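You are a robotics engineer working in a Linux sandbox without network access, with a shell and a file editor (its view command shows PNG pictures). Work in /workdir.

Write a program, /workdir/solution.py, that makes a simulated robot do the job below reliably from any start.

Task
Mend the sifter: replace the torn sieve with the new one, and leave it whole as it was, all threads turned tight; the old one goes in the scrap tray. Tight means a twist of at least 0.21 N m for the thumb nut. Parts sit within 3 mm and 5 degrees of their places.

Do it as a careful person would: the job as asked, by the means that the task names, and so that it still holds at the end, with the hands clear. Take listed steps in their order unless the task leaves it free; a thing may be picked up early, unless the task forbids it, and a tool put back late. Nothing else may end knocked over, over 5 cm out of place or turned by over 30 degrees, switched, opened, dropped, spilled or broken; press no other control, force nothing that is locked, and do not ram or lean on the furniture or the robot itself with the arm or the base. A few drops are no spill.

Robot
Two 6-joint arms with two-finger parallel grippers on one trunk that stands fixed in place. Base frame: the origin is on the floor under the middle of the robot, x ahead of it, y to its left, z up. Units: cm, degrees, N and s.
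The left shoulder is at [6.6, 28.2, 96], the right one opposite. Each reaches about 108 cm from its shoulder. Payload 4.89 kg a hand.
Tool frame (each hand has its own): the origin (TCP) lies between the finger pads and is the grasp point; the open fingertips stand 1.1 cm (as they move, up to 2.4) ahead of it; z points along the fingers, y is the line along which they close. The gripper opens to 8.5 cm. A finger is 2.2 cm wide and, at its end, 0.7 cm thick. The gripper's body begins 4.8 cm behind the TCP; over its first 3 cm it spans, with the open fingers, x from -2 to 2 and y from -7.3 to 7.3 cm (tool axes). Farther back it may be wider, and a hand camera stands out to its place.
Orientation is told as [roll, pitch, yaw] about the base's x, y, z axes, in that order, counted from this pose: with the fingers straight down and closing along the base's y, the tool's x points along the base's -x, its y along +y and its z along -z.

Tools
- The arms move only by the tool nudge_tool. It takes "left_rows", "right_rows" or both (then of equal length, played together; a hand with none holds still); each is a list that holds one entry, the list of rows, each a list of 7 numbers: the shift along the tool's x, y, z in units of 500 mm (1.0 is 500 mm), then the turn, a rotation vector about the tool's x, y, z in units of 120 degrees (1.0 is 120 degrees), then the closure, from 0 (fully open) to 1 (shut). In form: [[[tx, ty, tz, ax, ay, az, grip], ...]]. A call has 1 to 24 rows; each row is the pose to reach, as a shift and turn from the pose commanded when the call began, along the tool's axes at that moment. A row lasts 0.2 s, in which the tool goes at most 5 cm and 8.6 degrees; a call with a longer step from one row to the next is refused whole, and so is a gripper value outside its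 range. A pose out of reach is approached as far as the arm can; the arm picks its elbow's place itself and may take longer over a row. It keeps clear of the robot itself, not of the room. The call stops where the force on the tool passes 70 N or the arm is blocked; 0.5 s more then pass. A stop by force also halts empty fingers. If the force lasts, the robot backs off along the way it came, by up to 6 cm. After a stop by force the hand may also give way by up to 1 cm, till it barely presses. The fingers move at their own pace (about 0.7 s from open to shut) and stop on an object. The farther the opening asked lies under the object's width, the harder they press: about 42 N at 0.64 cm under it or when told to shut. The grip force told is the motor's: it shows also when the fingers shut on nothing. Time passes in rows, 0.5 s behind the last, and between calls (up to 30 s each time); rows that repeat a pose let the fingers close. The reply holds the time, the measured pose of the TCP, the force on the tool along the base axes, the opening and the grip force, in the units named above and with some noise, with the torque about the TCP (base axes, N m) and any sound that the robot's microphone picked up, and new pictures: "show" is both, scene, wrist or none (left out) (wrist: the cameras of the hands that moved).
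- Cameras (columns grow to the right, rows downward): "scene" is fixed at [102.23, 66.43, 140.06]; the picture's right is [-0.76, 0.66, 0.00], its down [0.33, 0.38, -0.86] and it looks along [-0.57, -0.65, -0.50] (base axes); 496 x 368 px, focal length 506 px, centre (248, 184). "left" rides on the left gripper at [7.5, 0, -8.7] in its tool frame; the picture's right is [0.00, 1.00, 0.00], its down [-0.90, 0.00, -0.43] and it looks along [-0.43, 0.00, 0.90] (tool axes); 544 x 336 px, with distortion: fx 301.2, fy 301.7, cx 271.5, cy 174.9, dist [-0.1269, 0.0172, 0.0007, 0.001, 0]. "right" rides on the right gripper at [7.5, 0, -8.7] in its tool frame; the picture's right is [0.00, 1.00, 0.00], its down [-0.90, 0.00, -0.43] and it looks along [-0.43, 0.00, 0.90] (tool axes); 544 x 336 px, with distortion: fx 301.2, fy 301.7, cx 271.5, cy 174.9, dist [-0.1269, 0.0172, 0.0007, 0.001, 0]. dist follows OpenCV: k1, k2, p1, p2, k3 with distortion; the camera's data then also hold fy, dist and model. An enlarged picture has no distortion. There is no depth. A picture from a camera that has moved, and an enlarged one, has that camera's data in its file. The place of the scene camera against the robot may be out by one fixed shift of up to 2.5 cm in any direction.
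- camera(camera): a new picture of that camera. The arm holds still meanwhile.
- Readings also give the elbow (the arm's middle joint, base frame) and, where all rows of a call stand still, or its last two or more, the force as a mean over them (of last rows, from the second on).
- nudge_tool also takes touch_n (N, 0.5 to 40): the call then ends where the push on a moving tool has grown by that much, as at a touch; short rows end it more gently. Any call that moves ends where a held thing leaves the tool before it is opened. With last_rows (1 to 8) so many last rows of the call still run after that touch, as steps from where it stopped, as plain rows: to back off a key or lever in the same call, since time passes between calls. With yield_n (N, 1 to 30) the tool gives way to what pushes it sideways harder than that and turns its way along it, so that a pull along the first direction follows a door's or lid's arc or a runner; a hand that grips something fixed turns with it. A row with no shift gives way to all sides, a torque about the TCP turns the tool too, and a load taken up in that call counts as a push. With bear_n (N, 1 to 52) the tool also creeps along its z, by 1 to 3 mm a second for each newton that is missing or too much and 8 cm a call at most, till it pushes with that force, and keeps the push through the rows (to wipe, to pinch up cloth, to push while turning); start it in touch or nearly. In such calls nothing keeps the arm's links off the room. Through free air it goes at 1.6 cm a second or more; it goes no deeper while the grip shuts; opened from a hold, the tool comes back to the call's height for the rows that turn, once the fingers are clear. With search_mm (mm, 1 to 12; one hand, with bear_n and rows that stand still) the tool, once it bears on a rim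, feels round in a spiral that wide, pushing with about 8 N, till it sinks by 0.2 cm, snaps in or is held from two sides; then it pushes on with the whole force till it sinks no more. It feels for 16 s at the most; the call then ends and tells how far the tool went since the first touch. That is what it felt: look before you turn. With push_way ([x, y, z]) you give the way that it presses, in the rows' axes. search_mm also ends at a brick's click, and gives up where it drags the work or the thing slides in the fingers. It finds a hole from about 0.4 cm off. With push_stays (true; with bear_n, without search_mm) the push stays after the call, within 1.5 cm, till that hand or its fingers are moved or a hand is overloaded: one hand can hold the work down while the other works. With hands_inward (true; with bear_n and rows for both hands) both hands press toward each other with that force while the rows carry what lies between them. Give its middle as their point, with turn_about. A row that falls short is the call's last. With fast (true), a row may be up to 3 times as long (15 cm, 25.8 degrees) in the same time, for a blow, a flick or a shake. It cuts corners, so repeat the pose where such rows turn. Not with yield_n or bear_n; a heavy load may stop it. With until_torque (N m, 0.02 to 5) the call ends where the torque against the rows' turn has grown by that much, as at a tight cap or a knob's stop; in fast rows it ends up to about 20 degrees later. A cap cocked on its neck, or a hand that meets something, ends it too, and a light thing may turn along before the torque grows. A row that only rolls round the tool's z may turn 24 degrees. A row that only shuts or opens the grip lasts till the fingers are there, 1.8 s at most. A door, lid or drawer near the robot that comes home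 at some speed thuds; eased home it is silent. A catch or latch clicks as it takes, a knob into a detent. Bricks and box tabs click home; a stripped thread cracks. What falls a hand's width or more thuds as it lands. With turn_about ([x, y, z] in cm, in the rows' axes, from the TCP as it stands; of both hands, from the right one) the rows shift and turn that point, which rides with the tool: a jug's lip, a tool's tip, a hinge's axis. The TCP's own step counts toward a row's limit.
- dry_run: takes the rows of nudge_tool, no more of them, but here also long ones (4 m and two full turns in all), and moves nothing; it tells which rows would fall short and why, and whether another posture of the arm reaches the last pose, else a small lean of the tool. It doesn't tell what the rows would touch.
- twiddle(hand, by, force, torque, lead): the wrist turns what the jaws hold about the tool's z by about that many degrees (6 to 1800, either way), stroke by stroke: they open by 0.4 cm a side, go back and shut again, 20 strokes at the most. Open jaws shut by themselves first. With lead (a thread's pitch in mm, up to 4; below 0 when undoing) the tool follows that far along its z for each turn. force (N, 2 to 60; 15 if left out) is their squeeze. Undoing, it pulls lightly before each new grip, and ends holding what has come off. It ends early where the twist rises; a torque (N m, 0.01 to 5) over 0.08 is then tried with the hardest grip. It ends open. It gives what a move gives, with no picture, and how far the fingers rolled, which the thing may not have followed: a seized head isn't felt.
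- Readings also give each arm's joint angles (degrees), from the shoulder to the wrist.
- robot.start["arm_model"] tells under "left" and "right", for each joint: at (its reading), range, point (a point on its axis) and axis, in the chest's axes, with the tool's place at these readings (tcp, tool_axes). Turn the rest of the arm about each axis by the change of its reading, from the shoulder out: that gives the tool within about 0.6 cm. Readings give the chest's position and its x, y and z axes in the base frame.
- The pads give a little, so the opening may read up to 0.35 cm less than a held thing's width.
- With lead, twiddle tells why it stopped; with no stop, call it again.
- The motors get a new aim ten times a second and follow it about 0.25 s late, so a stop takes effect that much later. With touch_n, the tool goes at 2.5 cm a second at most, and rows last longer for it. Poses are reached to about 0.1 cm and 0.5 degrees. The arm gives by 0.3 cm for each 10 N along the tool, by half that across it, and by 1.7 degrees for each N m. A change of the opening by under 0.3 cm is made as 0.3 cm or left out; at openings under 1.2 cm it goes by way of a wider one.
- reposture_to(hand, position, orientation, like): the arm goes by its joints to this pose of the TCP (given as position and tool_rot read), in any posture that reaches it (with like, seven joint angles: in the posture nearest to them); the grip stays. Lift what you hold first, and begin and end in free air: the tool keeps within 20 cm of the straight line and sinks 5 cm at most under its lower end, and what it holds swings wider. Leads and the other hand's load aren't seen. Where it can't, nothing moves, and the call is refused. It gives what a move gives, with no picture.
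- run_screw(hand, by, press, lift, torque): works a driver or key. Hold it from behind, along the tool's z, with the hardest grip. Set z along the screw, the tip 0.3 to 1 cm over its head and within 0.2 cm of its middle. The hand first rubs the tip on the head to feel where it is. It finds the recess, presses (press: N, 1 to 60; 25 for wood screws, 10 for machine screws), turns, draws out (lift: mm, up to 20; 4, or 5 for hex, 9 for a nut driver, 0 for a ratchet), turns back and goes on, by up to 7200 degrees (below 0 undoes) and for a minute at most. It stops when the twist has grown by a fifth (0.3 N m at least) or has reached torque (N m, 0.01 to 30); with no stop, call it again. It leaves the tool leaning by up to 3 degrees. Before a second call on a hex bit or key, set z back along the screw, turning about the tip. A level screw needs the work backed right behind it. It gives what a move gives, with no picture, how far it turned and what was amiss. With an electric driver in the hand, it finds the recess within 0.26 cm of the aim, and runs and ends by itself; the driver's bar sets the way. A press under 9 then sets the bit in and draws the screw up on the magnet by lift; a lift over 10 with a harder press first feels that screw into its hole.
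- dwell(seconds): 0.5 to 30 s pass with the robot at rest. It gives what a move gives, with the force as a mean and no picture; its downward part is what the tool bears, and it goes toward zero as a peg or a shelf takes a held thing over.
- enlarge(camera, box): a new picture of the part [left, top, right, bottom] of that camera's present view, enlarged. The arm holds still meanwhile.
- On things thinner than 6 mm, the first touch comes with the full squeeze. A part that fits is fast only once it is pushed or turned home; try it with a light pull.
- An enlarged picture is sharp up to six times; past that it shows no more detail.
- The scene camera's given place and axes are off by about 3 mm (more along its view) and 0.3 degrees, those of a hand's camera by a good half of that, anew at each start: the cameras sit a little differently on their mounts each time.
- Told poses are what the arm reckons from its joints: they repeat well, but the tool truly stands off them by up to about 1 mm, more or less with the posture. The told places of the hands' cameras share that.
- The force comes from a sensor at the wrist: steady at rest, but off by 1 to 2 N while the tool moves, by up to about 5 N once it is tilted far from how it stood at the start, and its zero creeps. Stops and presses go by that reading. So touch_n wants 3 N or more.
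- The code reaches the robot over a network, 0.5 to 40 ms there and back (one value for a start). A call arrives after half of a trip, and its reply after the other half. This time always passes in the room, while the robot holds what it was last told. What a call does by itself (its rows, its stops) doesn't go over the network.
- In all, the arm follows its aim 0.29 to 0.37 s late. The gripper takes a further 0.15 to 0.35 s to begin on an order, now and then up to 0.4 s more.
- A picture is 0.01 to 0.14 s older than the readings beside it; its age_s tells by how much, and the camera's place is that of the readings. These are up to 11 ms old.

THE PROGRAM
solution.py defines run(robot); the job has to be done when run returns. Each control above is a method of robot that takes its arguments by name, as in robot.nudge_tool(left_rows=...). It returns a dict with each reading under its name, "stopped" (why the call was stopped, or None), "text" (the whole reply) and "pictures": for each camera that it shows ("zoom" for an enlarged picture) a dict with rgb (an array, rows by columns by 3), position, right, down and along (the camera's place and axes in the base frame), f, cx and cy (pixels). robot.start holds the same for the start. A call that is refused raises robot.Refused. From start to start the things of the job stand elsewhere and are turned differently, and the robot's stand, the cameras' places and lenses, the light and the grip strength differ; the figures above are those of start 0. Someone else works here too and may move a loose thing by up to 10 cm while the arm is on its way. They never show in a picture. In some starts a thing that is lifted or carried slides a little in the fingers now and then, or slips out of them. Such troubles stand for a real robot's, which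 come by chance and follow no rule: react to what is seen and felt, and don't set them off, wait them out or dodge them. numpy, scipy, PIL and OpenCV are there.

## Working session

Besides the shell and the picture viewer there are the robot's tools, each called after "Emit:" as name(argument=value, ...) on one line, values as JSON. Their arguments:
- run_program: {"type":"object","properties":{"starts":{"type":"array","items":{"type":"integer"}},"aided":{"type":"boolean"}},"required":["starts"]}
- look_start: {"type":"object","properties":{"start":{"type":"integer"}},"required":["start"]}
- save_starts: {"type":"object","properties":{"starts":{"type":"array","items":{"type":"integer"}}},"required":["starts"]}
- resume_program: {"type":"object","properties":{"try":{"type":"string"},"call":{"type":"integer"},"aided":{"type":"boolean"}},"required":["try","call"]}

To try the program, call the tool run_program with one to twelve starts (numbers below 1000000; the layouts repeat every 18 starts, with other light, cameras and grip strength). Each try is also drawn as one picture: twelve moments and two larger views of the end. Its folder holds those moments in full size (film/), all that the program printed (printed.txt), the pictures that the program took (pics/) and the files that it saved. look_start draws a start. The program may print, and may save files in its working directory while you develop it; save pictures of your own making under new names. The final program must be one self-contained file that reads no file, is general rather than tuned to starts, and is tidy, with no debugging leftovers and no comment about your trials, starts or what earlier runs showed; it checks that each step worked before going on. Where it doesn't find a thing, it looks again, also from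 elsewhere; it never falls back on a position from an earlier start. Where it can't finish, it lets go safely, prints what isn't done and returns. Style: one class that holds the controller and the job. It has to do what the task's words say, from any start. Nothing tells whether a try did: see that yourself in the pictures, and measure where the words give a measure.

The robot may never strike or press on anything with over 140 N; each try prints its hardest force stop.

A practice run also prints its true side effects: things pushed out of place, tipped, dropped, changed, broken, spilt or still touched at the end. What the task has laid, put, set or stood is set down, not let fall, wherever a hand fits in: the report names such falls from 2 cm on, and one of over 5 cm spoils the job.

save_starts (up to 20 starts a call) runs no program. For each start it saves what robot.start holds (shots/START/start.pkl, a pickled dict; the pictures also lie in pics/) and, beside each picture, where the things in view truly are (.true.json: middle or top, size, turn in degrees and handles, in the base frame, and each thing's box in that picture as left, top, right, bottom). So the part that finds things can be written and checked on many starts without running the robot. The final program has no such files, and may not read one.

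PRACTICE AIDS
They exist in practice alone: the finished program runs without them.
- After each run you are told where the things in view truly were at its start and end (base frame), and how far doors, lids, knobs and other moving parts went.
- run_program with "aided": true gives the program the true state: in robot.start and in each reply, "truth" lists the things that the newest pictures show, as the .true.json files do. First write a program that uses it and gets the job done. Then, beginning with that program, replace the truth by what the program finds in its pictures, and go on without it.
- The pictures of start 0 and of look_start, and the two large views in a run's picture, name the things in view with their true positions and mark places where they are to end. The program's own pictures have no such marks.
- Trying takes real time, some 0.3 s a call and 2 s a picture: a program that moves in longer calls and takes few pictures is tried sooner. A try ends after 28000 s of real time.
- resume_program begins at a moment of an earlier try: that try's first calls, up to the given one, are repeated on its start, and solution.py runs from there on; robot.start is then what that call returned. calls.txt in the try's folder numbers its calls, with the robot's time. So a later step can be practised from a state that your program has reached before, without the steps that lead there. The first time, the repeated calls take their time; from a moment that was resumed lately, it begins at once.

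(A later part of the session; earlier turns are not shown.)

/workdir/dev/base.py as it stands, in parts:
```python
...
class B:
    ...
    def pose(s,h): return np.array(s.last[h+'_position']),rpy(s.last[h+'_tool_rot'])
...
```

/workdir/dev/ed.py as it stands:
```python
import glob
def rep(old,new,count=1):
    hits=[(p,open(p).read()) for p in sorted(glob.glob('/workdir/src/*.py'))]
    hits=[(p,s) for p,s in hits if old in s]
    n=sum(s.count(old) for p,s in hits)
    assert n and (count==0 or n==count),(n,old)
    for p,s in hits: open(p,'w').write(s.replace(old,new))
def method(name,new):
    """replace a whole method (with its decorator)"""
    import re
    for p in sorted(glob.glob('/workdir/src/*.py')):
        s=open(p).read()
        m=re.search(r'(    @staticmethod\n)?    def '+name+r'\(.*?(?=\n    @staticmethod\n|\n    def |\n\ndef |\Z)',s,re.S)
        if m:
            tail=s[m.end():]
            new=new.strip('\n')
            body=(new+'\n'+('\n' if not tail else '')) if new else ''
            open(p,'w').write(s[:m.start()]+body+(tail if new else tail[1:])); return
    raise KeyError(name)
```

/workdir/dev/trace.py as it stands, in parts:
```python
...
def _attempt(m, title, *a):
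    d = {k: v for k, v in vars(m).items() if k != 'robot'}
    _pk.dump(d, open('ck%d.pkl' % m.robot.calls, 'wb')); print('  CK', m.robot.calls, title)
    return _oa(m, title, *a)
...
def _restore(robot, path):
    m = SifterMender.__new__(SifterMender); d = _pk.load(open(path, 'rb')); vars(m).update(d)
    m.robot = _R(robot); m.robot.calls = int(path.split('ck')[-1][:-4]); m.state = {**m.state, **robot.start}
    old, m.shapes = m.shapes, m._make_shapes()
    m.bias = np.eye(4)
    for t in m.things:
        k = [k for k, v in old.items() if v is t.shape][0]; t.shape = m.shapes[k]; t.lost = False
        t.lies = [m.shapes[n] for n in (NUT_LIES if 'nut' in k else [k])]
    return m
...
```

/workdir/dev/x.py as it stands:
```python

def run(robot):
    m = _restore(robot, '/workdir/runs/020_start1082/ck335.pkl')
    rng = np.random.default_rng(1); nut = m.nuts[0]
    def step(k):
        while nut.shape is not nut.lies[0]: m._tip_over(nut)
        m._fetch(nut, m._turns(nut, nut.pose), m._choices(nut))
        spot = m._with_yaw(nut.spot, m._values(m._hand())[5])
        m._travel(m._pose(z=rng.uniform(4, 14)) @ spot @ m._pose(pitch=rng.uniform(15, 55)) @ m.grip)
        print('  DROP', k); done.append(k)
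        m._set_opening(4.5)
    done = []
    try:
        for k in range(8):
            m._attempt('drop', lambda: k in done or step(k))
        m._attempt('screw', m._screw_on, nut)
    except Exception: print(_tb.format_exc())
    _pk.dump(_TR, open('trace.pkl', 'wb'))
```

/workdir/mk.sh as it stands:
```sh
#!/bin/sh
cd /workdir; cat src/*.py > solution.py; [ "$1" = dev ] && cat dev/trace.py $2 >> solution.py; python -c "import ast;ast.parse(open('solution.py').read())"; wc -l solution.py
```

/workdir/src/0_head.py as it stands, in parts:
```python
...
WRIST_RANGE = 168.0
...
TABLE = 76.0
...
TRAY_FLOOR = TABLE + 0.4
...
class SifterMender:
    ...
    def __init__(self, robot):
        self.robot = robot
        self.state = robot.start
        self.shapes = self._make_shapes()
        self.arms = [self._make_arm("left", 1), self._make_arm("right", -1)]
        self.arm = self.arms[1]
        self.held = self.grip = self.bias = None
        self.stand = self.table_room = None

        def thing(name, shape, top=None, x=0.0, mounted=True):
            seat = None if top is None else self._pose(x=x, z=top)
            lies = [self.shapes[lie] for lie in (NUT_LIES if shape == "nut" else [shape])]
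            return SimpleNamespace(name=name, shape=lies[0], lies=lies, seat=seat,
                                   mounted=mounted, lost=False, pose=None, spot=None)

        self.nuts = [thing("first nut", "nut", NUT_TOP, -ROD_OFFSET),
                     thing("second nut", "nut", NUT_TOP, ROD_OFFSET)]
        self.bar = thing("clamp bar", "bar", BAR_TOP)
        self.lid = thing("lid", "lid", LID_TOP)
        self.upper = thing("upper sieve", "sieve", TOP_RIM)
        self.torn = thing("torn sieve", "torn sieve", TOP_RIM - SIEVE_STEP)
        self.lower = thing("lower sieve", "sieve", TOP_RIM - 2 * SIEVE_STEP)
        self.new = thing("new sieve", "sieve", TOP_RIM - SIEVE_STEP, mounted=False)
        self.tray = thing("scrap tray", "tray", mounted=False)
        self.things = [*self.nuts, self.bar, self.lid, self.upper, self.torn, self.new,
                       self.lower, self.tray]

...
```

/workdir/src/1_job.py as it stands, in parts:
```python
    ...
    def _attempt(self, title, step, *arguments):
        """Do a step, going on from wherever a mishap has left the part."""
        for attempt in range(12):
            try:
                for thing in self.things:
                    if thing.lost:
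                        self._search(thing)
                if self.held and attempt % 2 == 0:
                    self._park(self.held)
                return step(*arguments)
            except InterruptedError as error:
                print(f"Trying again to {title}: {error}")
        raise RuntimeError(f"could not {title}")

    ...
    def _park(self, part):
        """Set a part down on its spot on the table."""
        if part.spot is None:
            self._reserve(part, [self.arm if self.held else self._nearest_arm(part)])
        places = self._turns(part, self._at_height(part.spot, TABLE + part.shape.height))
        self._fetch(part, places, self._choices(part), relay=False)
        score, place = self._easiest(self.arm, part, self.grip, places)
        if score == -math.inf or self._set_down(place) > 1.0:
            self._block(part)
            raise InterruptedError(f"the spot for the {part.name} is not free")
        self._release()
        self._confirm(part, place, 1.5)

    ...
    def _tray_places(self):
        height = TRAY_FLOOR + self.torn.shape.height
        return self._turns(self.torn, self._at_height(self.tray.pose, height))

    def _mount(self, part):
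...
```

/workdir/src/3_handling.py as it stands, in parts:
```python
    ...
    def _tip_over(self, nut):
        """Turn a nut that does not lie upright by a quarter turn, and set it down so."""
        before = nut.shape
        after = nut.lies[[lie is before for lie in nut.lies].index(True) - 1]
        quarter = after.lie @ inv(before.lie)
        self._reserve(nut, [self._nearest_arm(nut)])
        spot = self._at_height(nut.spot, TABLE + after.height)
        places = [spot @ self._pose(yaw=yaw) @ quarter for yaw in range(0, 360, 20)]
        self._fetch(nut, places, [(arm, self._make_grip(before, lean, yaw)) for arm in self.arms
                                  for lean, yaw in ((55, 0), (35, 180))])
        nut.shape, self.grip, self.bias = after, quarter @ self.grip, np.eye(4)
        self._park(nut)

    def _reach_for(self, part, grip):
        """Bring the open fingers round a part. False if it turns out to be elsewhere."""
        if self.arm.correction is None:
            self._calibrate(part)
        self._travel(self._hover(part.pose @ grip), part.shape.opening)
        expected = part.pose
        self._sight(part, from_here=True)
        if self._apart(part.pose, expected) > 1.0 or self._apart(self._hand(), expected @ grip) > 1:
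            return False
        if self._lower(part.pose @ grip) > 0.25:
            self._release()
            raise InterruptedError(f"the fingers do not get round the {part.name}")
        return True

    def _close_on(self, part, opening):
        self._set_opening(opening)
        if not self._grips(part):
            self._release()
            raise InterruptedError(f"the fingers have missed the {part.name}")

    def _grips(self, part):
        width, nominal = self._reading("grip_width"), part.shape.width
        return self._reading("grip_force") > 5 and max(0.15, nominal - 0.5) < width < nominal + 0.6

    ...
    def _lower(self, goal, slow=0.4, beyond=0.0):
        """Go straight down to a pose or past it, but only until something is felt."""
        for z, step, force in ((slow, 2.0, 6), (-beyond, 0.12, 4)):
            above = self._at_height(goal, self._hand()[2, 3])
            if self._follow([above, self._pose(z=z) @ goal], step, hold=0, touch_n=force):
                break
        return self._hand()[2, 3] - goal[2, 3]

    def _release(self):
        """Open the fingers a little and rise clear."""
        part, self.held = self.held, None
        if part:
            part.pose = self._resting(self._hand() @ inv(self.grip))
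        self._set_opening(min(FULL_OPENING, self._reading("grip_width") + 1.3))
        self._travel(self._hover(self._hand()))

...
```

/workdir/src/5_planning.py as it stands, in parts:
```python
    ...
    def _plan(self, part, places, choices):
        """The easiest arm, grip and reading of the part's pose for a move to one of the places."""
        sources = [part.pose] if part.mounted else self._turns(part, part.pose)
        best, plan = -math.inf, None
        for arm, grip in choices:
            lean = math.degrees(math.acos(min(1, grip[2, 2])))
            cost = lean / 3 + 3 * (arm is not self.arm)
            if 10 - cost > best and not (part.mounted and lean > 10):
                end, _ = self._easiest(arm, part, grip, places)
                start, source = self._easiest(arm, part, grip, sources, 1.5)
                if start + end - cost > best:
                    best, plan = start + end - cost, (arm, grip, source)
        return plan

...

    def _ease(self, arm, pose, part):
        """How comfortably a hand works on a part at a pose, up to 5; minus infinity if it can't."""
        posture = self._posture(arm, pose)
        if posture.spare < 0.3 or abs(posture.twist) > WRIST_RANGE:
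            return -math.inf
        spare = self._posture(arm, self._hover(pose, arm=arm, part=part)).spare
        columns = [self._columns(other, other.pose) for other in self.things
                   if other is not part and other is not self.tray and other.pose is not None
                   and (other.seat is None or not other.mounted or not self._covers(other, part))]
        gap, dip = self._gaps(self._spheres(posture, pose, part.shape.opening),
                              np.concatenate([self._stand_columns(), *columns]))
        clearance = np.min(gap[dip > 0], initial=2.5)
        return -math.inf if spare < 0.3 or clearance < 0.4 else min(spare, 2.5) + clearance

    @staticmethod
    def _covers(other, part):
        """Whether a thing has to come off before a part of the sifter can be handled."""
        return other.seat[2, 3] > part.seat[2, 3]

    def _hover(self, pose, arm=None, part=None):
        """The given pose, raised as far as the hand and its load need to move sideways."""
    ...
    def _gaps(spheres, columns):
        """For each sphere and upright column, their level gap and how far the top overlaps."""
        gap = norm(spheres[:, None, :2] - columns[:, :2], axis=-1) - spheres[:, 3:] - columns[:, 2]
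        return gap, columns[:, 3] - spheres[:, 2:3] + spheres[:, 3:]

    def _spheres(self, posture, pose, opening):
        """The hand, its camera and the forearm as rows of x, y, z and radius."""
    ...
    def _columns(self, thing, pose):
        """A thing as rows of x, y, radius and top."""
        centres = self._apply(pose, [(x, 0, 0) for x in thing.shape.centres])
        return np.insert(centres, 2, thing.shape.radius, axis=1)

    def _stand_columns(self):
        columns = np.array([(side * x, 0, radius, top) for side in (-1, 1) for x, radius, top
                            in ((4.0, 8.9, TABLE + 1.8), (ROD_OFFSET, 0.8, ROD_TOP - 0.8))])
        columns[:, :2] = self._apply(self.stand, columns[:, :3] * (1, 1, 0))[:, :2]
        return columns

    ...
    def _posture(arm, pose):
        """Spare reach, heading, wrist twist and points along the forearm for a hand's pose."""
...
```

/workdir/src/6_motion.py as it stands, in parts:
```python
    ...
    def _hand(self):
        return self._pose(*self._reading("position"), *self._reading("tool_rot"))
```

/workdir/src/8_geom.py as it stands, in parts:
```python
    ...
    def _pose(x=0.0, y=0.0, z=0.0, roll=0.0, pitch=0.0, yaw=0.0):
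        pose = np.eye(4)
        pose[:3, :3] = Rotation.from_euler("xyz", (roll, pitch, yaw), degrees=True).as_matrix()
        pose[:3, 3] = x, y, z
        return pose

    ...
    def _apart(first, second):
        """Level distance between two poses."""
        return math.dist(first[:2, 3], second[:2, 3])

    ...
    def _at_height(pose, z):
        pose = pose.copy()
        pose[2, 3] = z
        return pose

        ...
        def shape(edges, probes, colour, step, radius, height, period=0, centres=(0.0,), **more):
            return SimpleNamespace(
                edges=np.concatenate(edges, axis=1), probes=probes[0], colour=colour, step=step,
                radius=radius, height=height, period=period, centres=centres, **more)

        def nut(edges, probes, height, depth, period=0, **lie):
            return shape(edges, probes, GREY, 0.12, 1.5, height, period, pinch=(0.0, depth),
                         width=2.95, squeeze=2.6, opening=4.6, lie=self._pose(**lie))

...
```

```bash
cd /workdir && sed -i 's/ck335/ck328/' dev/x.py && ./mk.sh dev dev/x.py && ls runs | tail -8
```

```text
1382 solution.py
018_start125
019_start125
020_start1082
020_start1083
020_start1084
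020_start1085
020_start1086
020_start1089
```

Emit:
resume_program(try="020_start1082", call=328, aided=true)

```text
start 1082: the program ran to its end; ended at 699 s after 53 calls; force stops 0; side effects: sieve nut is still touched; sieve bar is still touched; picture: runs/021_start1082/film.png
truly, at the start (base frame, cm): sifter stand middle [66.5, 19.6, 86.0], turned -53.0 degrees; sieve pan middle [66.5, 19.6, 79.7], turned -53.0 degrees; blue sieve middle [66.5, 19.6, 82.9], turned -53.0 degrees; new sieve middle [50.2, 37.3, 77.9], turned 60.0 degrees; red sieve middle [66.5, 19.6, 89.3], turned -53.0 degrees; sieve lid middle [66.5, 19.6, 92.2], turned -53.0 degrees; clamp bar middle [66.5, 19.6, 94.4], turned -53.0 degrees; thumb nut middle [61.7, 26.0, 95.9], turned -53.0 degrees; thumb nut middle [71.4, 13.3, 95.9], turned -53.0 degrees; torn sieve middle [66.5, 19.6, 86.1], turned -53.0 degrees; scrap tray top [87.0, -5.0, 76.4], turned -45.0 degrees
truly, at the end (base frame, cm): sifter stand middle [64.5, 17.6, 86.0], turned -36.0 degrees; sieve pan middle [64.4, 17.7, 79.7], turned -35.0 degrees; blue sieve middle [64.4, 17.7, 82.9], turned -35.0 degrees; new sieve middle [64.4, 17.7, 86.1], turned 25.0 degrees; red sieve middle [64.4, 17.7, 89.3], turned -34.0 degrees; sieve lid middle [64.4, 17.7, 92.2], turned -35.0 degrees; clamp bar middle [64.5, 17.6, 94.5], turned -35.0 degrees; thumb nut middle [72.2, 32.1, 119.9], turned 138.0 degrees; thumb nut middle [84.8, 26.1, 76.8], turned 41.0 degrees; torn sieve middle [87.0, -4.8, 78.3], turned -115.0 degrees; scrap tray top [87.0, -5.0, 76.4], turned -45.0 degrees
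Trying again to drop: the first nut has slipped out of the fingers
Trying again to drop: the spot for the first nut is not free
Trying again to drop: the spot for the first nut is not free
Trying again to drop: the spot for the first nut is not free
Traceback (most recent call last):
  File "solution.py", line 1379, in run
    m._attempt('drop', lambda: k in done or step(k))
    ~~~~~~~~~~^^^^^^^^^^^^^^^^^^^^^^^^^^^^^^^^^^^^^^
  File "solution.py", line 1330, in _attempt
    return _oa(m, title, *a)
  File "solution.py", line 131, in _attempt
    return step(*arguments)
  File "solution.py", line 1379, in <lambda>
    m._attempt('drop', lambda: k in done or step(k))
                                            ~~~~^^^
  File "solution.py", line 1372, in step
    spot = m._with_yaw(nut.spot, m._values(m._hand())[5])
  File "solution.py", line 1202, in _with_yaw
    return self._pose(*pose[:3, 3], yaw=yaw)
                       ~~~~^^^^^^^
TypeError: 'NoneType' object is not subscriptable
```

```bash
cd /workdir && cut -c1-230 runs/021_start1082/log.txt | sed 's/0\.0 0\.0 //g' | head -70; cat runs/021_start1082/calls.txt | tail -56 | cut -c1-160 | head -30
```

```text
  CK 328 drop
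   604.3 c330 detect(view0 nut <79.89 33.08 77.60|160.0> 1.50 False) -> ((<79.90 33.07 77.60|160.0>,1.00)) 
   611.4 c332 lower(<79.90 33.07 78.80|160.0>) -> -0.02 <79.91 33.00 78.78|-0.2 0.0 159.9> F[0.4, -0.1, -0.5] T0.03 w4.64/0
   613.1 c333 close_on(first nut 2.60) -> None <79.91 33.04 78.77|0.5 0.0 159.9> F[0.5, 0.0, -1.1] T0.02 w2.93/18
   613.1 GAUGE first nut <0.03 0.05 0.03|-0.5 0.0 0.0> q1.00/1.00 w2.93 v1 bias<0.08 -0.00 -0.10|-0.3 -0.2 0.0>
   618.2 c337 lift() -> None <79.94 33.03 90.23|0.5 0.0 159.9> F[0.4, 0.5, -1.0] T0.0 w2.93/18
  DROP 0
      c339 NOTE ['heard: thud']
Trying again to drop: the first nut has slipped out of the fingers
   626.4 c342 detect(view2 nut <96.74 26.36 77.60|0.0> 28.57 True) -> ((<84.96 26.02 77.60|0.0>,0.92),(<84.50 26.45 79.30|-5.1 -5.8 0.0>,0.82),(<86.35 30.21 78.80|0.8 -9.2 -2.5>,0.81)) 
   626.4 c342 detect(view2 nut <66.49 19.46 96.00|-52.7> 10 True) -> () 
   626.4 c342 detect(view2 nut <66.49 19.46 93.20|-52.7> 10 True) -> () 
   629.1 c344 detect(view3 nut <86.35 30.21 77.60|-2.5> 2.00 True) -> ((<86.77 30.00 77.60|-2.5>,0.90)) 
   629.1 c344 detect(view3 nut on edge <86.35 30.21 78.98|-2.5> 2.00 True) -> ((<86.62 30.11 78.98|144.5>,0.63)) 
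   629.1 c344 detect(view3 upturned nut <86.35 30.21 77.60|-2.5> 2.00 True) -> ((<86.89 29.96 77.60|-2.5>,0.97)) 
  FOUND first nut upturned nut <86.89 29.96 77.60|-2.5> views 2-3 5s thumb(86.8 30.1 76.8 y90 t180) thumb(84.8 26.1 76.8 y41 t0)
  CK 344 drop
   629.1 c344 reserve(first nut (left)) -> None 
   639.8 c347 detect(view4 upturned nut <86.89 29.96 77.60|77.5> 1.50 False) -> ((<86.75 29.91 77.60|77.5>,0.98)) 
   644.2 c349 lower(<86.97 30.92 78.78|0.0 -35.0 -102.5>) -> -0.07 <86.97 30.96 78.71|-0.2 -34.9 -102.6> F[0.7, 1.3, -2.3] T-0.03 w4.51/0
   645.9 c350 close_on(first nut 2.60) -> None <86.97 30.96 78.72|-0.2 -34.9 -102.6> F[0.6, 1.4, -2.2] T-0.04 w2.93/18
   645.9 GAUGE first nut <-0.06 0.03 0.06|-0.2 0.1 0.0> q0.93/0.93 w2.93 v5 bias<0.06 -0.00 0.02|-0.1 -1.0 0.0>
   650.2 c354 lift() -> None <86.94 30.97 83.69|-0.2 -34.9 -102.6> F[0.7, 1.4, -2.8] T-0.06 w2.93/18
Trying again to drop: the spot for the first nut is not free
   650.2 c354 reserve(first nut (left)) -> None 
      c356 NOTE ['left hand out of reach, approached as far as the arm can: row 4 (row 4: joint 4 at its end (1 is at the shoulder); short by 2.3 cm and 2.0 degrees)']
   657.2 GAUGE first nut <0.00 0.00 0.00|--0.0> q0.50/0.56 w2.93 v6 
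      c358 NOTE ['left hand out of reach, approached as far as the arm can: row 1 (row 1: joint 4 at its end (1 is at the shoulder); short by 2.8 cm and 6.0 degrees)']
      c359 NOTE ['left hand out of reach, approached as far as the arm can: row 1 (row 1: joint 4 at its end (1 is at the shoulder); short by 0.9 cm and 7.0 degrees)']
      c360 NOTE ['left hand out of reach, approached as far as the arm can: row 1 (row 1: joint 4 at its end (1 is at the shoulder); short by 1.7 cm and 0.0 degrees)']
      c361 NOTE ['left hand out of reach, approached as far as the arm can: row 3 (row 3: joint 4 at its end (1 is at the shoulder); short by 0.4 cm and 2.0 degrees)']
      c362 NOTE ['left hand out of reach, approached as far as the arm can: row 3 (row 3: joint 4 at its end (1 is at the shoulder); short by 0.4 cm and 2.0 degrees)']
      c363 NOTE ['left hand out of reach, approached as far as the arm can: row 6 (row 6: joint 4 at its end (1 is at the shoulder); short by 0.3 cm and 0.0 degrees)']
      c364 NOTE ['left hand out of reach, approached as far as the arm can: row 6 (row 6: joint 4 at its end (1 is at the shoulder); short by 0.3 cm and 0.0 degrees)']
      c365 NOTE ['left hand out of reach, approached as far as the arm can: row 6 (row 6: joint 4 at its end (1 is at the shoulder); short by 0.3 cm and 0.0 degrees)']
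      c366 NOTE ['left hand out of reach, approached as far as the arm can: row 6 (row 6: joint 4 at its end (1 is at the shoulder); short by 0.3 cm and 0.0 degrees)']
      c367 NOTE ['left hand out of reach, approached as far as the arm can: row 6 (row 6: joint 4 at its end (1 is at the shoulder); short by 0.3 cm and 0.0 degrees)']
      c368 NOTE ['left hand out of reach, approached as far as the arm can: row 6 (row 6: joint 4 at its end (1 is at the shoulder); short by 0.3 cm and 0.0 degrees)']
      c369 NOTE ['left hand out of reach, approached as far as the arm can: row 6 (row 6: joint 4 at its end (1 is at the shoulder); short by 0.3 cm and 0.0 degrees)']
      c370 NOTE ['left hand out of reach, approached as far as the arm can: row 6 (row 6: joint 4 at its end (1 is at the shoulder); short by 0.3 cm and 0.0 degrees)']
      c371 NOTE ['left hand out of reach, approached as far as the arm can: row 7 (row 7: joint 4 at its end (1 is at the shoulder); short by 0.3 cm and 0.0 degrees)']
      c372 NOTE ['left hand out of reach, approached as far as the arm can: row 7 (row 7: joint 4 at its end (1 is at the shoulder); short by 0.3 cm and 0.0 degrees)']
      c373 NOTE ['left hand out of reach, approached as far as the arm can: row 7 (row 7: joint 4 at its end (1 is at the shoulder); short by 0.3 cm and 0.0 degrees)']
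      c374 NOTE ['left hand out of reach, approached as far as the arm can: row 7 (row 7: joint 4 at its end (1 is at the shoulder); short by 0.3 cm and 0.0 degrees)', 'the left forearm leant on something, up to 14 N']
      c375 NOTE ['left hand out of reach, approached as far as the arm can: row 7 (row 7: joint 4 at its end (1 is at the shoulder); short by 0.3 cm and 0.0 degrees)', 'the left forearm leant on something, up to 18 N']
      c376 NOTE ['left hand out of reach, approached as far as the arm can: row 7 (row 7: joint 4 at its end (1 is at the shoulder); short by 0.3 cm and 0.0 degrees)', 'the left forearm leant on something, up to 16 N']
      c377 NOTE ['left hand out of reach, approached as far as the arm can: row 7 (row 7: joint 4 at its end (1 is at the shoulder); short by 0.3 cm and 0.0 degrees)', 'the left forearm leant on something, up to 13 N']
      c378 NOTE ['left hand out of reach, approached as far as the arm can: row 7 (row 7: joint 4 at its end (1 is at the shoulder); short by 0.3 cm and 0.0 degrees)', 'the left forearm leant on something, up to 9 N']
      c379 NOTE ['left hand out of reach, approached as far as the arm can: row 7 (row 7: joint 4 at its end (1 is at the shoulder); short by 0.3 cm and 0.0 degrees)', 'the left forearm leant on something, up to 9 N']
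      c380 NOTE ['left hand out of reach, approached as far as the arm can: row 7 (row 7: joint 4 at its end (1 is at the shoulder); short by 0.3 cm and 0.0 degrees)', 'the left forearm leant on something, up to 8 N']
   698.5 c380 lower(<67.14 40.67 74.88|179.8 34.9 -40.1> 0.80 1.20) -> 43.73 <70.77 31.55 118.61|134.6 24.8 -55.8> F[-1.4, 0.6, -9.8] T-0.15 w2.93/18
   698.5 GAUGE first nut <0.00 0.00 0.00|--0.0> q0.50/0.53 w2.93 v7 
   698.5 c381 set_down(<68.00 40.00 77.60|-40.0>) -> 44.05 <70.77 31.55 118.61|134.6 24.8 -55.8> F[-1.4, 0.6, -9.8] T-0.15 w2.93/18
Trying again to drop: the spot for the first nut is not free
   698.5 c381 reserve(first nut (left)) -> None 
Trying again to drop: the spot for the first nut is not free
Traceback (most recent call last):
  File "solution.py", line 1379, in run
    m._attempt('drop', lambda: k in done or step(k))
    ~~~~~~~~~~^^^^^^^^^^^^^^^^^^^^^^^^^^^^^^^^^^^^^^
  File "solution.py", line 1330, in _attempt
    return _oa(m, title, *a)
  File "solution.py", line 131, in _attempt
    return step(*arguments)
  File "solution.py", line 1379, in <lambda>
    m._attempt('drop', lambda: k in done or step(k))
                                            ~~~~^^^
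  File "solution.py", line 1372, in step
    spot = m._with_yaw(nut.spot, m._values(m._hand())[5])
  File "solution.py", line 1202, in _with_yaw
326 600.2 s nudge_tool
327 601.7 s nudge_tool
328 601.7 s camera
329 604.3 s nudge_tool
330 604.3 s enlarge
331 609.7 s nudge_tool
332 611.4 s nudge_tool
333 613.1 s nudge_tool
334 613.1 s enlarge
335 615.0 s nudge_tool
336 616.3 s nudge_tool
337 618.2 s nudge_tool
338 621.5 s nudge_tool
339 623.0 s nudge_tool
340 624.1 s nudge_tool
341 626.4 s nudge_tool
342 626.4 s camera
343 629.1 s nudge_tool
344 629.1 s enlarge
345 635.9 s nudge_tool
346 639.8 s nudge_tool
347 639.8 s enlarge
348 642.3 s nudge_tool
349 644.2 s nudge_tool
350 645.9 s nudge_tool
351 645.9 s enlarge
352 647.8 s nudge_tool
353 648.7 s nudge_tool
354 650.2 s nudge_tool
355 655.7 s nudge_tool
```

View /workdir/runs/021_start1082/film.png

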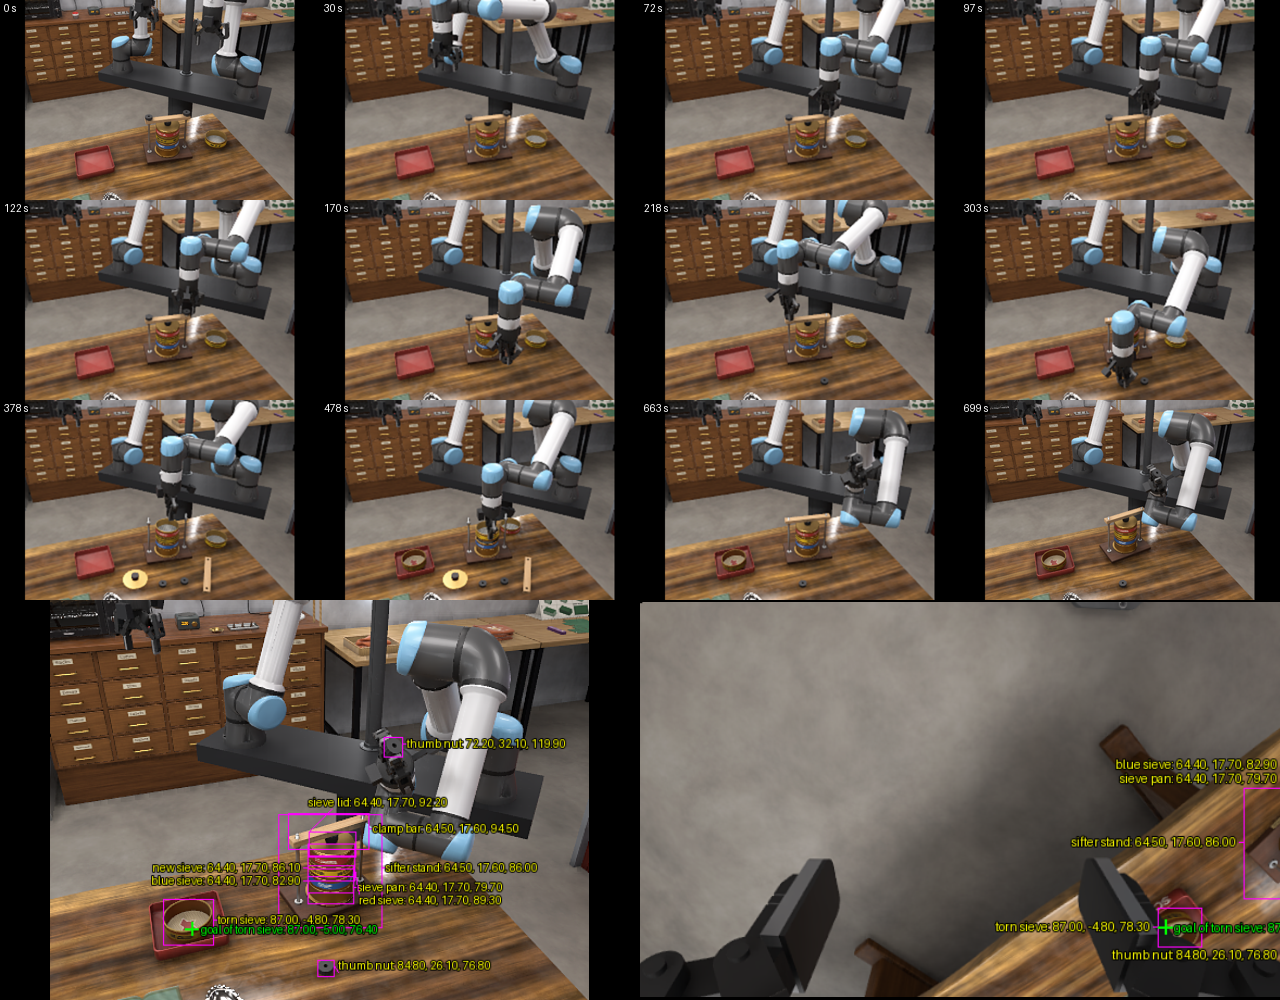

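```bash
cd /workdir && python - <<'E'
import sys; sys.path.insert(0,'dev')
from ed import *
rep('''        for attempt in range(12):
''','''        for attempt in range(1, 13):
''')
rep('if self.held and attempt % 2 == 0:','if self.held and attempt % 3 == 0:')
rep('''        nut.shape, self.grip, self.bias = after, quarter @ self.grip, np.eye(4)
        self._park(nut)
''','''        nut.shape, self.grip, self.bias = after, quarter @ self.grip, np.eye(4)
        self._attempt(f"turn the {nut.name} over", self._park, nut)
''')
method('_turns','''
    def _turns(self, pose, period):
        """A pose turned by every multiple of a period; any turn will do for a round thing."""
        return [pose @ self._pose(yaw=yaw) for yaw in range(0, 360, period or 20)]
''')
rep('''        places = self._turns(part, self._at_height(part.spot, TABLE + part.shape.height))
''','''        spot = self._at_height(part.spot, TABLE + part.shape.height)
        places = self._turns(spot, part.lies[0].period)
''')
rep('''        height = TRAY_FLOOR + self.torn.shape.height
        return self._turns(self.torn, self._at_height(self.tray.pose, height))
''','''        return self._turns(self._at_height(self.tray.pose, TRAY_FLOOR + self.torn.shape.height), 0)
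''')
rep('self._turns(part, part.pose)','self._turns(part.pose, part.shape.period)')
rep('''        places = [spot @ self._pose(yaw=yaw) @ quarter for yaw in range(0, 360, 20)]
''','''        places = [place @ quarter for place in self._turns(spot, 0)]
''')
rep('''        if posture.spare < 0.3 or abs(posture.twist) > WRIST_RANGE:
''','''        if posture.spare < 0.3 or abs(posture.twist) > WRIST_RANGE or pose[2, 2] < 0.45:
''')
rep('''        """Go straight down to a pose or past it, but only until something is felt."""
''','''        """Go straight down to a pose or past it, but only until something is felt."""
        if self._apart(self._hand(), goal) > 4.0:
            raise InterruptedError("the arm has fallen short")
''')
rep("or self._apart(self._hand(), expected @ grip) > 1:","or self._apart(self._hand(), expected @ grip) > 1:")
E
sed -i 's/m._turns(nut, nut.pose)/m._turns(nut.pose, 0)/; s/spot = m._with_yaw(nut.spot, /m._reserve(nut, [m.arm]); spot = m._with_yaw(nut.spot, /' dev/x.py && ./mk.sh dev dev/x.py
```

```text
1383 solution.py
```

Emit:
resume_program(try="020_start1082", call=328, aided=true)

```text
start 1082: the program ran to its end; ended at 855 s after 104 calls; force stops 0; side effects: none; picture: runs/022_start1082/film.png
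truly, at the start (base frame, cm): sifter stand middle [66.5, 19.6, 86.0], turned -53.0 degrees; sieve pan middle [66.5, 19.6, 79.7], turned -53.0 degrees; blue sieve middle [66.5, 19.6, 82.9], turned -53.0 degrees; new sieve middle [50.2, 37.3, 77.9], turned 60.0 degrees; red sieve middle [66.5, 19.6, 89.3], turned -53.0 degrees; sieve lid middle [66.5, 19.6, 92.2], turned -53.0 degrees; clamp bar middle [66.5, 19.6, 94.4], turned -53.0 degrees; thumb nut middle [61.7, 26.0, 95.9], turned -53.0 degrees; thumb nut middle [71.4, 13.3, 95.9], turned -53.0 degrees; torn sieve middle [66.5, 19.6, 86.1], turned -53.0 degrees; scrap tray top [87.0, -5.0, 76.4], turned -45.0 degrees
truly, at the end (base frame, cm): sifter stand middle [66.5, 19.5, 86.0], turned -53.0 degrees; sieve pan middle [66.4, 19.5, 79.7], turned -52.0 degrees; blue sieve middle [66.5, 19.5, 82.9], turned -52.0 degrees; new sieve middle [66.4, 19.5, 86.1], turned 7.0 degrees; red sieve middle [66.4, 19.5, 89.3], turned -53.0 degrees; sieve lid middle [66.4, 19.6, 92.2], turned -54.0 degrees; clamp bar middle [66.5, 19.6, 94.4], turned -53.0 degrees; thumb nut middle [84.7, 28.4, 77.6], turned 55.0 degrees; thumb nut middle [84.9, 25.9, 76.8], turned 43.0 degrees; torn sieve middle [87.0, -4.8, 78.3], turned -115.0 degrees; scrap tray top [87.0, -5.0, 76.4], turned -45.0 degrees; incense stick middle [109.0, 44.2, 85.4], turned 45.0 degrees; oval steel dish middle [102.7, 15.7, 76.8], turned 53.0 degrees; banana leaf middle [93.9, 55.1, 76.3], turned 45.0 degrees; copper censer middle [109.4, 44.7, 79.0], turned 45.0 degrees; scrap tray middle [87.0, -5.0, 77.5], turned -45.0 degrees
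Trying again to drop: the first nut has slipped out of the fingers
Trying again to drop: the fingers do not get round the first nut
Trying again to drop: the fingers do not get round the first nut
Trying again to drop: the fingers do not get round the first nut
Trying again to drop: the fingers do not get round the first nut
Trying again to drop: the fingers do not get round the first nut
Trying again to drop: the fingers do not get round the first nut
Trying again to drop: the fingers do not get round the first nut
Trying again to drop: the fingers do not get round the first nut
Trying again to drop: the fingers do not get round the first nut
Trying again to drop: the fingers do not get round the first nut
Trying again to drop: the fingers do not get round the first nut
Trying again to drop: the fingers do not get round the first nut
Traceback (most recent call last):
  File "solution.py", line 1380, in run
    m._attempt('drop', lambda: k in done or step(k))
    ~~~~~~~~~~^^^^^^^^^^^^^^^^^^^^^^^^^^^^^^^^^^^^^^
  File "solution.py", line 1331, in _attempt
    return _oa(m, title, *a)
  File "solution.py", line 134, in _attempt
    raise RuntimeError(f"could not {title}")
RuntimeError: could not drop
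```

```bash
cd /workdir && cut -c1-230 runs/022_start1082/log.txt | sed 's/0\.0 0\.0 //g' | sed -n 8,50p
```

```text
  DROP 0
Trying again to drop: the first nut has slipped out of the fingers
   626.4 c342 detect(view2 nut <96.41 26.50 77.60|0.0> 28.58 True) -> ((<85.03 25.81 77.60|0.0>,0.84),(<84.70 28.26 78.46|-4.9 -5.9 0.0>,0.69),(<120.73 17.09 77.60|0.0>,0.68)) 
   626.4 c342 detect(view2 nut <66.49 19.46 96.00|-52.7> 10 True) -> () 
   626.4 c342 detect(view2 nut <66.49 19.46 93.20|-52.7> 10 True) -> () 
   629.1 c344 detect(view3 nut <84.70 28.26 77.60|0.0> 2.00 True) -> () 
   629.1 c344 detect(view3 nut on edge <84.70 28.26 78.98|0.0> 2.00 True) -> ((<85.29 27.69 78.35|-6.4 -19.9 160.1>,0.63)) 
   629.1 c344 detect(view3 upturned nut <84.70 28.26 77.60|0.0> 2.00 True) -> () 
   639.4 c347 detect(view4 nut <84.70 28.26 77.60|0.0> 2.00 True) -> () 
   639.4 c347 detect(view4 nut on edge <84.70 28.26 78.98|0.0> 2.00 True) -> ((<84.71 28.14 79.55|1.1 -12.4 -82.9>,0.68),(<84.55 29.08 79.40|-3.2 29.8 96.5>,0.67)) 
   639.4 c347 detect(view4 upturned nut <84.70 28.26 77.60|0.0> 2.00 True) -> ((<84.70 28.96 78.37|-47.5 -1.4 0.4>,0.93)) 
  FOUND first nut upturned nut <84.70 28.96 78.37|-47.5 -1.4 0.4> views 2-4 10s thumb(84.7 28.4 77.6 y55 t132) thumb(84.9 25.9 76.8 y43 t0)
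  CK 347 drop
   639.4 c347 reserve(first nut (left)) -> None 
   647.8 c350 detect(view5 upturned nut <84.70 28.96 78.37|47.5 1.4 -179.6> 1.50 False) -> ((<84.71 28.87 78.37|47.5 1.4 -179.6>,0.86)) 
   658.1 c352 lower(<83.65 29.73 79.14|-53.8 -24.1 28.0>) -> 0.36 <83.62 29.70 79.50|-53.7 -24.2 28.0> F[0.1, 1.7, -3.7] T-0.29 w4.55/0
   663.5 c355 release() -> None <83.77 29.64 98.38|-53.7 -23.7 28.0> F[0.5, 2.7, -5.1] T-0.32 w5.83/0
Trying again to drop: the fingers do not get round the first nut
   663.5 c355 reserve(first nut (left)) -> None 
   665.1 c357 detect(view6 upturned nut <84.71 28.87 78.37|47.5 1.4 -179.6> 1.50 False) -> ((<84.72 28.85 78.37|47.5 1.4 -179.6>,0.89)) 
   675.8 c359 lower(<83.66 29.71 79.14|-53.8 -24.1 28.0>) -> 0.33 <83.62 29.71 79.47|-53.4 -23.9 27.4> F[0.6, 3.4, -2.5] T-0.38 w4.69/0
   681.4 c362 release() -> None <83.70 29.52 98.36|-54.0 -23.9 27.7> F[1.5, 2.6, -5.3] T-0.39 w6.01/0
Trying again to drop: the fingers do not get round the first nut
   681.4 c362 reserve(first nut (left)) -> None 
   682.9 c364 detect(view7 upturned nut <84.72 28.85 78.37|47.5 1.4 -179.6> 1.50 False) -> ((<84.75 28.86 78.37|47.5 1.4 -179.6>,0.89)) 
   693.1 c366 lower(<83.69 29.72 79.14|-53.8 -24.1 28.0>) -> 0.38 <83.72 29.69 79.52|-53.9 -24.3 27.7> F[-0.1, 1.9, -3.3] T-0.29 w4.60/0
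   698.5 c369 release() -> None <83.66 29.56 98.36|-53.9 -24.3 27.7> F[0.8, 2.3, -5.7] T-0.31 w5.92/0
Trying again to drop: the fingers do not get round the first nut
   698.5 c369 reserve(first nut (left)) -> None 
   700.1 c371 detect(view8 upturned nut <84.75 28.86 78.37|47.5 1.4 -179.6> 1.50 False) -> ((<84.73 28.86 78.37|47.5 1.4 -179.6>,0.90)) 
   710.4 c373 lower(<83.68 29.72 79.14|-53.8 -24.1 28.0>) -> 0.37 <83.65 29.73 79.51|-54.1 -24.1 28.3> F[0.5, 1.9, -3.7] T-0.32 w4.64/0
   715.8 c376 release() -> None <83.75 29.54 98.42|-54.1 -24.1 28.3> F[0.8, 2.4, -5.3] T-0.33 w5.92/0
Trying again to drop: the fingers do not get round the first nut
   715.8 c376 reserve(first nut (left)) -> None 
   717.4 c378 detect(view9 upturned nut <84.73 28.86 78.37|47.5 1.4 -179.6> 1.50 False) -> ((<84.76 28.84 78.37|47.5 1.4 -179.6>,0.88)) 
   727.8 c380 lower(<83.70 29.70 79.14|-53.8 -24.1 28.0>) -> 0.34 <83.67 29.73 79.48|-54.0 -24.0 27.8> F[1.0, 2.4, -2.7] T-0.36 w4.69/0
   733.3 c383 release() -> None <83.69 29.59 98.41|-54.0 -24.1 27.7> F[1.0, 3.1, -5.0] T-0.38 w6.05/0
Trying again to drop: the fingers do not get round the first nut
   733.3 c383 reserve(first nut (left)) -> None 
   734.8 c385 detect(view10 upturned nut <84.76 28.84 78.37|47.5 1.4 -179.6> 1.50 False) -> ((<84.73 28.86 78.37|47.5 1.4 -179.6>,0.89)) 
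   745.4 c387 lower(<83.67 29.72 79.14|-53.8 -24.1 28.0>) -> 0.34 <83.62 29.74 79.48|-53.8 -24.3 27.7> F[-0.1, 3.3, -2.8] T-0.34 w4.73/0
   750.8 c390 release() -> None <83.65 29.51 98.28|-54.0 -23.9 27.9> F[0.7, 3.1, -5.7] T-0.37 w6.01/0
Trying again to drop: the fingers do not get round the first nut
```

```bash
cd /workdir && python - <<'E'
import sys; sys.path.insert(0,'dev')
from ed import *
method('_ease','''
    def _ease(self, arm, pose, part):
        """How comfortably a hand works on a part at a pose, up to 5; minus infinity if it can't."""
        posture = self._posture(arm, pose)
        if posture.spare < 0.3 or abs(posture.twist) > WRIST_RANGE or pose[2, 2] < 0.45:
            return -math.inf
        spare = self._posture(arm, self._hover(pose, arm=arm, part=part)).spare
        spheres = self._spheres(posture, pose, part.shape.opening)
        columns = [self._columns(other, other.pose) for other in self.things
                   if other is not part and other is not self.tray and other.pose is not None
                   and (other.seat is None or not other.mounted or not self._covers(other, part))]
        gap, dip = self._gaps(spheres, np.concatenate([self._stand_columns(), *columns]))
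        clearance = np.min(gap[dip > 0], initial=2.5)
        if spare < 0.3 or clearance < 0.4 or min(spheres[:, 2] - spheres[:, 3]) < TABLE - 0.2:
            return -math.inf
        snags = sum(math.dist(pose[:3, 3], snag[:3, 3]) < 2.0
                    and abs(pose[:3, 1] @ snag[:3, 1]) > 0.85 for snag in self.snags)
        return min(spare, 2.5) + clearance - 15 * abs(pose[2, 1]) - 3 * snags
''')
rep('''        self.stand = self.table_room = None
''','''        self.stand = self.table_room = None
        self.snags = []
''')
rep('''        if self._lower(part.pose @ grip) > 0.25:
            self._release()
''','''        if self._lower(part.pose @ grip) > 0.25:
            self.snags.append(part.pose @ grip)
            self._release()
''')
rep('''        if not self._grips(part):
            self._release()
''','''        if not self._grips(part):
            self.snags.append(self._hand())
            self._release()
''')
s=open('dev/trace.py').read().replace("    m.bias = np.eye(4)\n","    m.bias = np.eye(4); m.snags = []\n"); open('dev/trace.py','w').write(s)
E
./mk.sh dev dev/x.py
```

```text
1390 solution.py
```

Emit:
resume_program(try="020_start1082", call=328, aided=true)

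```text
start 1082: the program ran to its end; ended at 1030 s after 209 calls; force stops 0; side effects: none; picture: runs/023_start1082/film.png
truly, at the start (base frame, cm): sifter stand middle [66.5, 19.6, 86.0], turned -53.0 degrees; sieve pan middle [66.5, 19.6, 79.7], turned -53.0 degrees; blue sieve middle [66.5, 19.6, 82.9], turned -53.0 degrees; new sieve middle [50.2, 37.3, 77.9], turned 60.0 degrees; red sieve middle [66.5, 19.6, 89.3], turned -53.0 degrees; sieve lid middle [66.5, 19.6, 92.2], turned -53.0 degrees; clamp bar middle [66.5, 19.6, 94.4], turned -53.0 degrees; thumb nut middle [61.7, 26.0, 95.9], turned -53.0 degrees; thumb nut middle [71.4, 13.3, 95.9], turned -53.0 degrees; torn sieve middle [66.5, 19.6, 86.1], turned -53.0 degrees; scrap tray top [87.0, -5.0, 76.4], turned -45.0 degrees
truly, at the end (base frame, cm): sifter stand middle [66.5, 19.5, 86.0], turned -53.0 degrees; sieve pan middle [66.4, 19.5, 79.7], turned -52.0 degrees; blue sieve middle [66.5, 19.5, 82.9], turned -52.0 degrees; new sieve middle [66.4, 19.5, 86.1], turned 7.0 degrees; red sieve middle [66.4, 19.5, 89.3], turned -53.0 degrees; sieve lid middle [66.4, 19.6, 92.2], turned -54.0 degrees; clamp bar middle [66.5, 19.6, 94.4], turned -53.0 degrees; thumb nut middle [81.0, 32.6, 76.8], turned -124.0 degrees; thumb nut middle [85.3, 25.0, 76.8], turned 32.0 degrees; torn sieve middle [87.0, -4.8, 78.3], turned -115.0 degrees; scrap tray top [87.0, -5.0, 76.4], turned -45.0 degrees; incense stick middle [109.7, 43.8, 85.4], turned 57.0 degrees; oval steel dish middle [102.7, 15.7, 76.8], turned 53.0 degrees; copper censer middle [110.0, 44.4, 79.0], turned 58.0 degrees
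Trying again to drop: the first nut has slipped out of the fingers
Trying again to drop: there is nowhere to look from
Trying again to drop: there is nowhere to look from
Trying again to drop: there is nowhere to look from
Trying again to drop: there is nowhere to look from
Trying again to turn the first nut over: the spot for the first nut is not free
Trying again to drop: the first nut has slipped out of the fingers
Trying again to drop: there is nowhere to look from
Trying again to drop: there is nowhere to look from
Trying again to drop: there is nowhere to look from
Trying again to drop: there is nowhere to look from
Trying again to drop: there is nowhere to look from
Trying again to drop: there is nowhere to look from
Trying again to drop: there is nowhere to look from
Trying again to drop: there is nowhere to look from
Trying again to drop: there is nowhere to look from
Trying again to drop: there is nowhere to look from
Trying again to drop: there is nowhere to look from
Traceback (most recent call last):
  File "solution.py", line 1387, in run
    m._attempt('drop', lambda: k in done or step(k))
    ~~~~~~~~~~^^^^^^^^^^^^^^^^^^^^^^^^^^^^^^^^^^^^^^
  File "solution.py", line 1338, in _attempt
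    return _oa(m, title, *a)
  File "solution.py", line 135, in _attempt
    raise RuntimeError(f"could not {title}")
RuntimeError: could not drop
```

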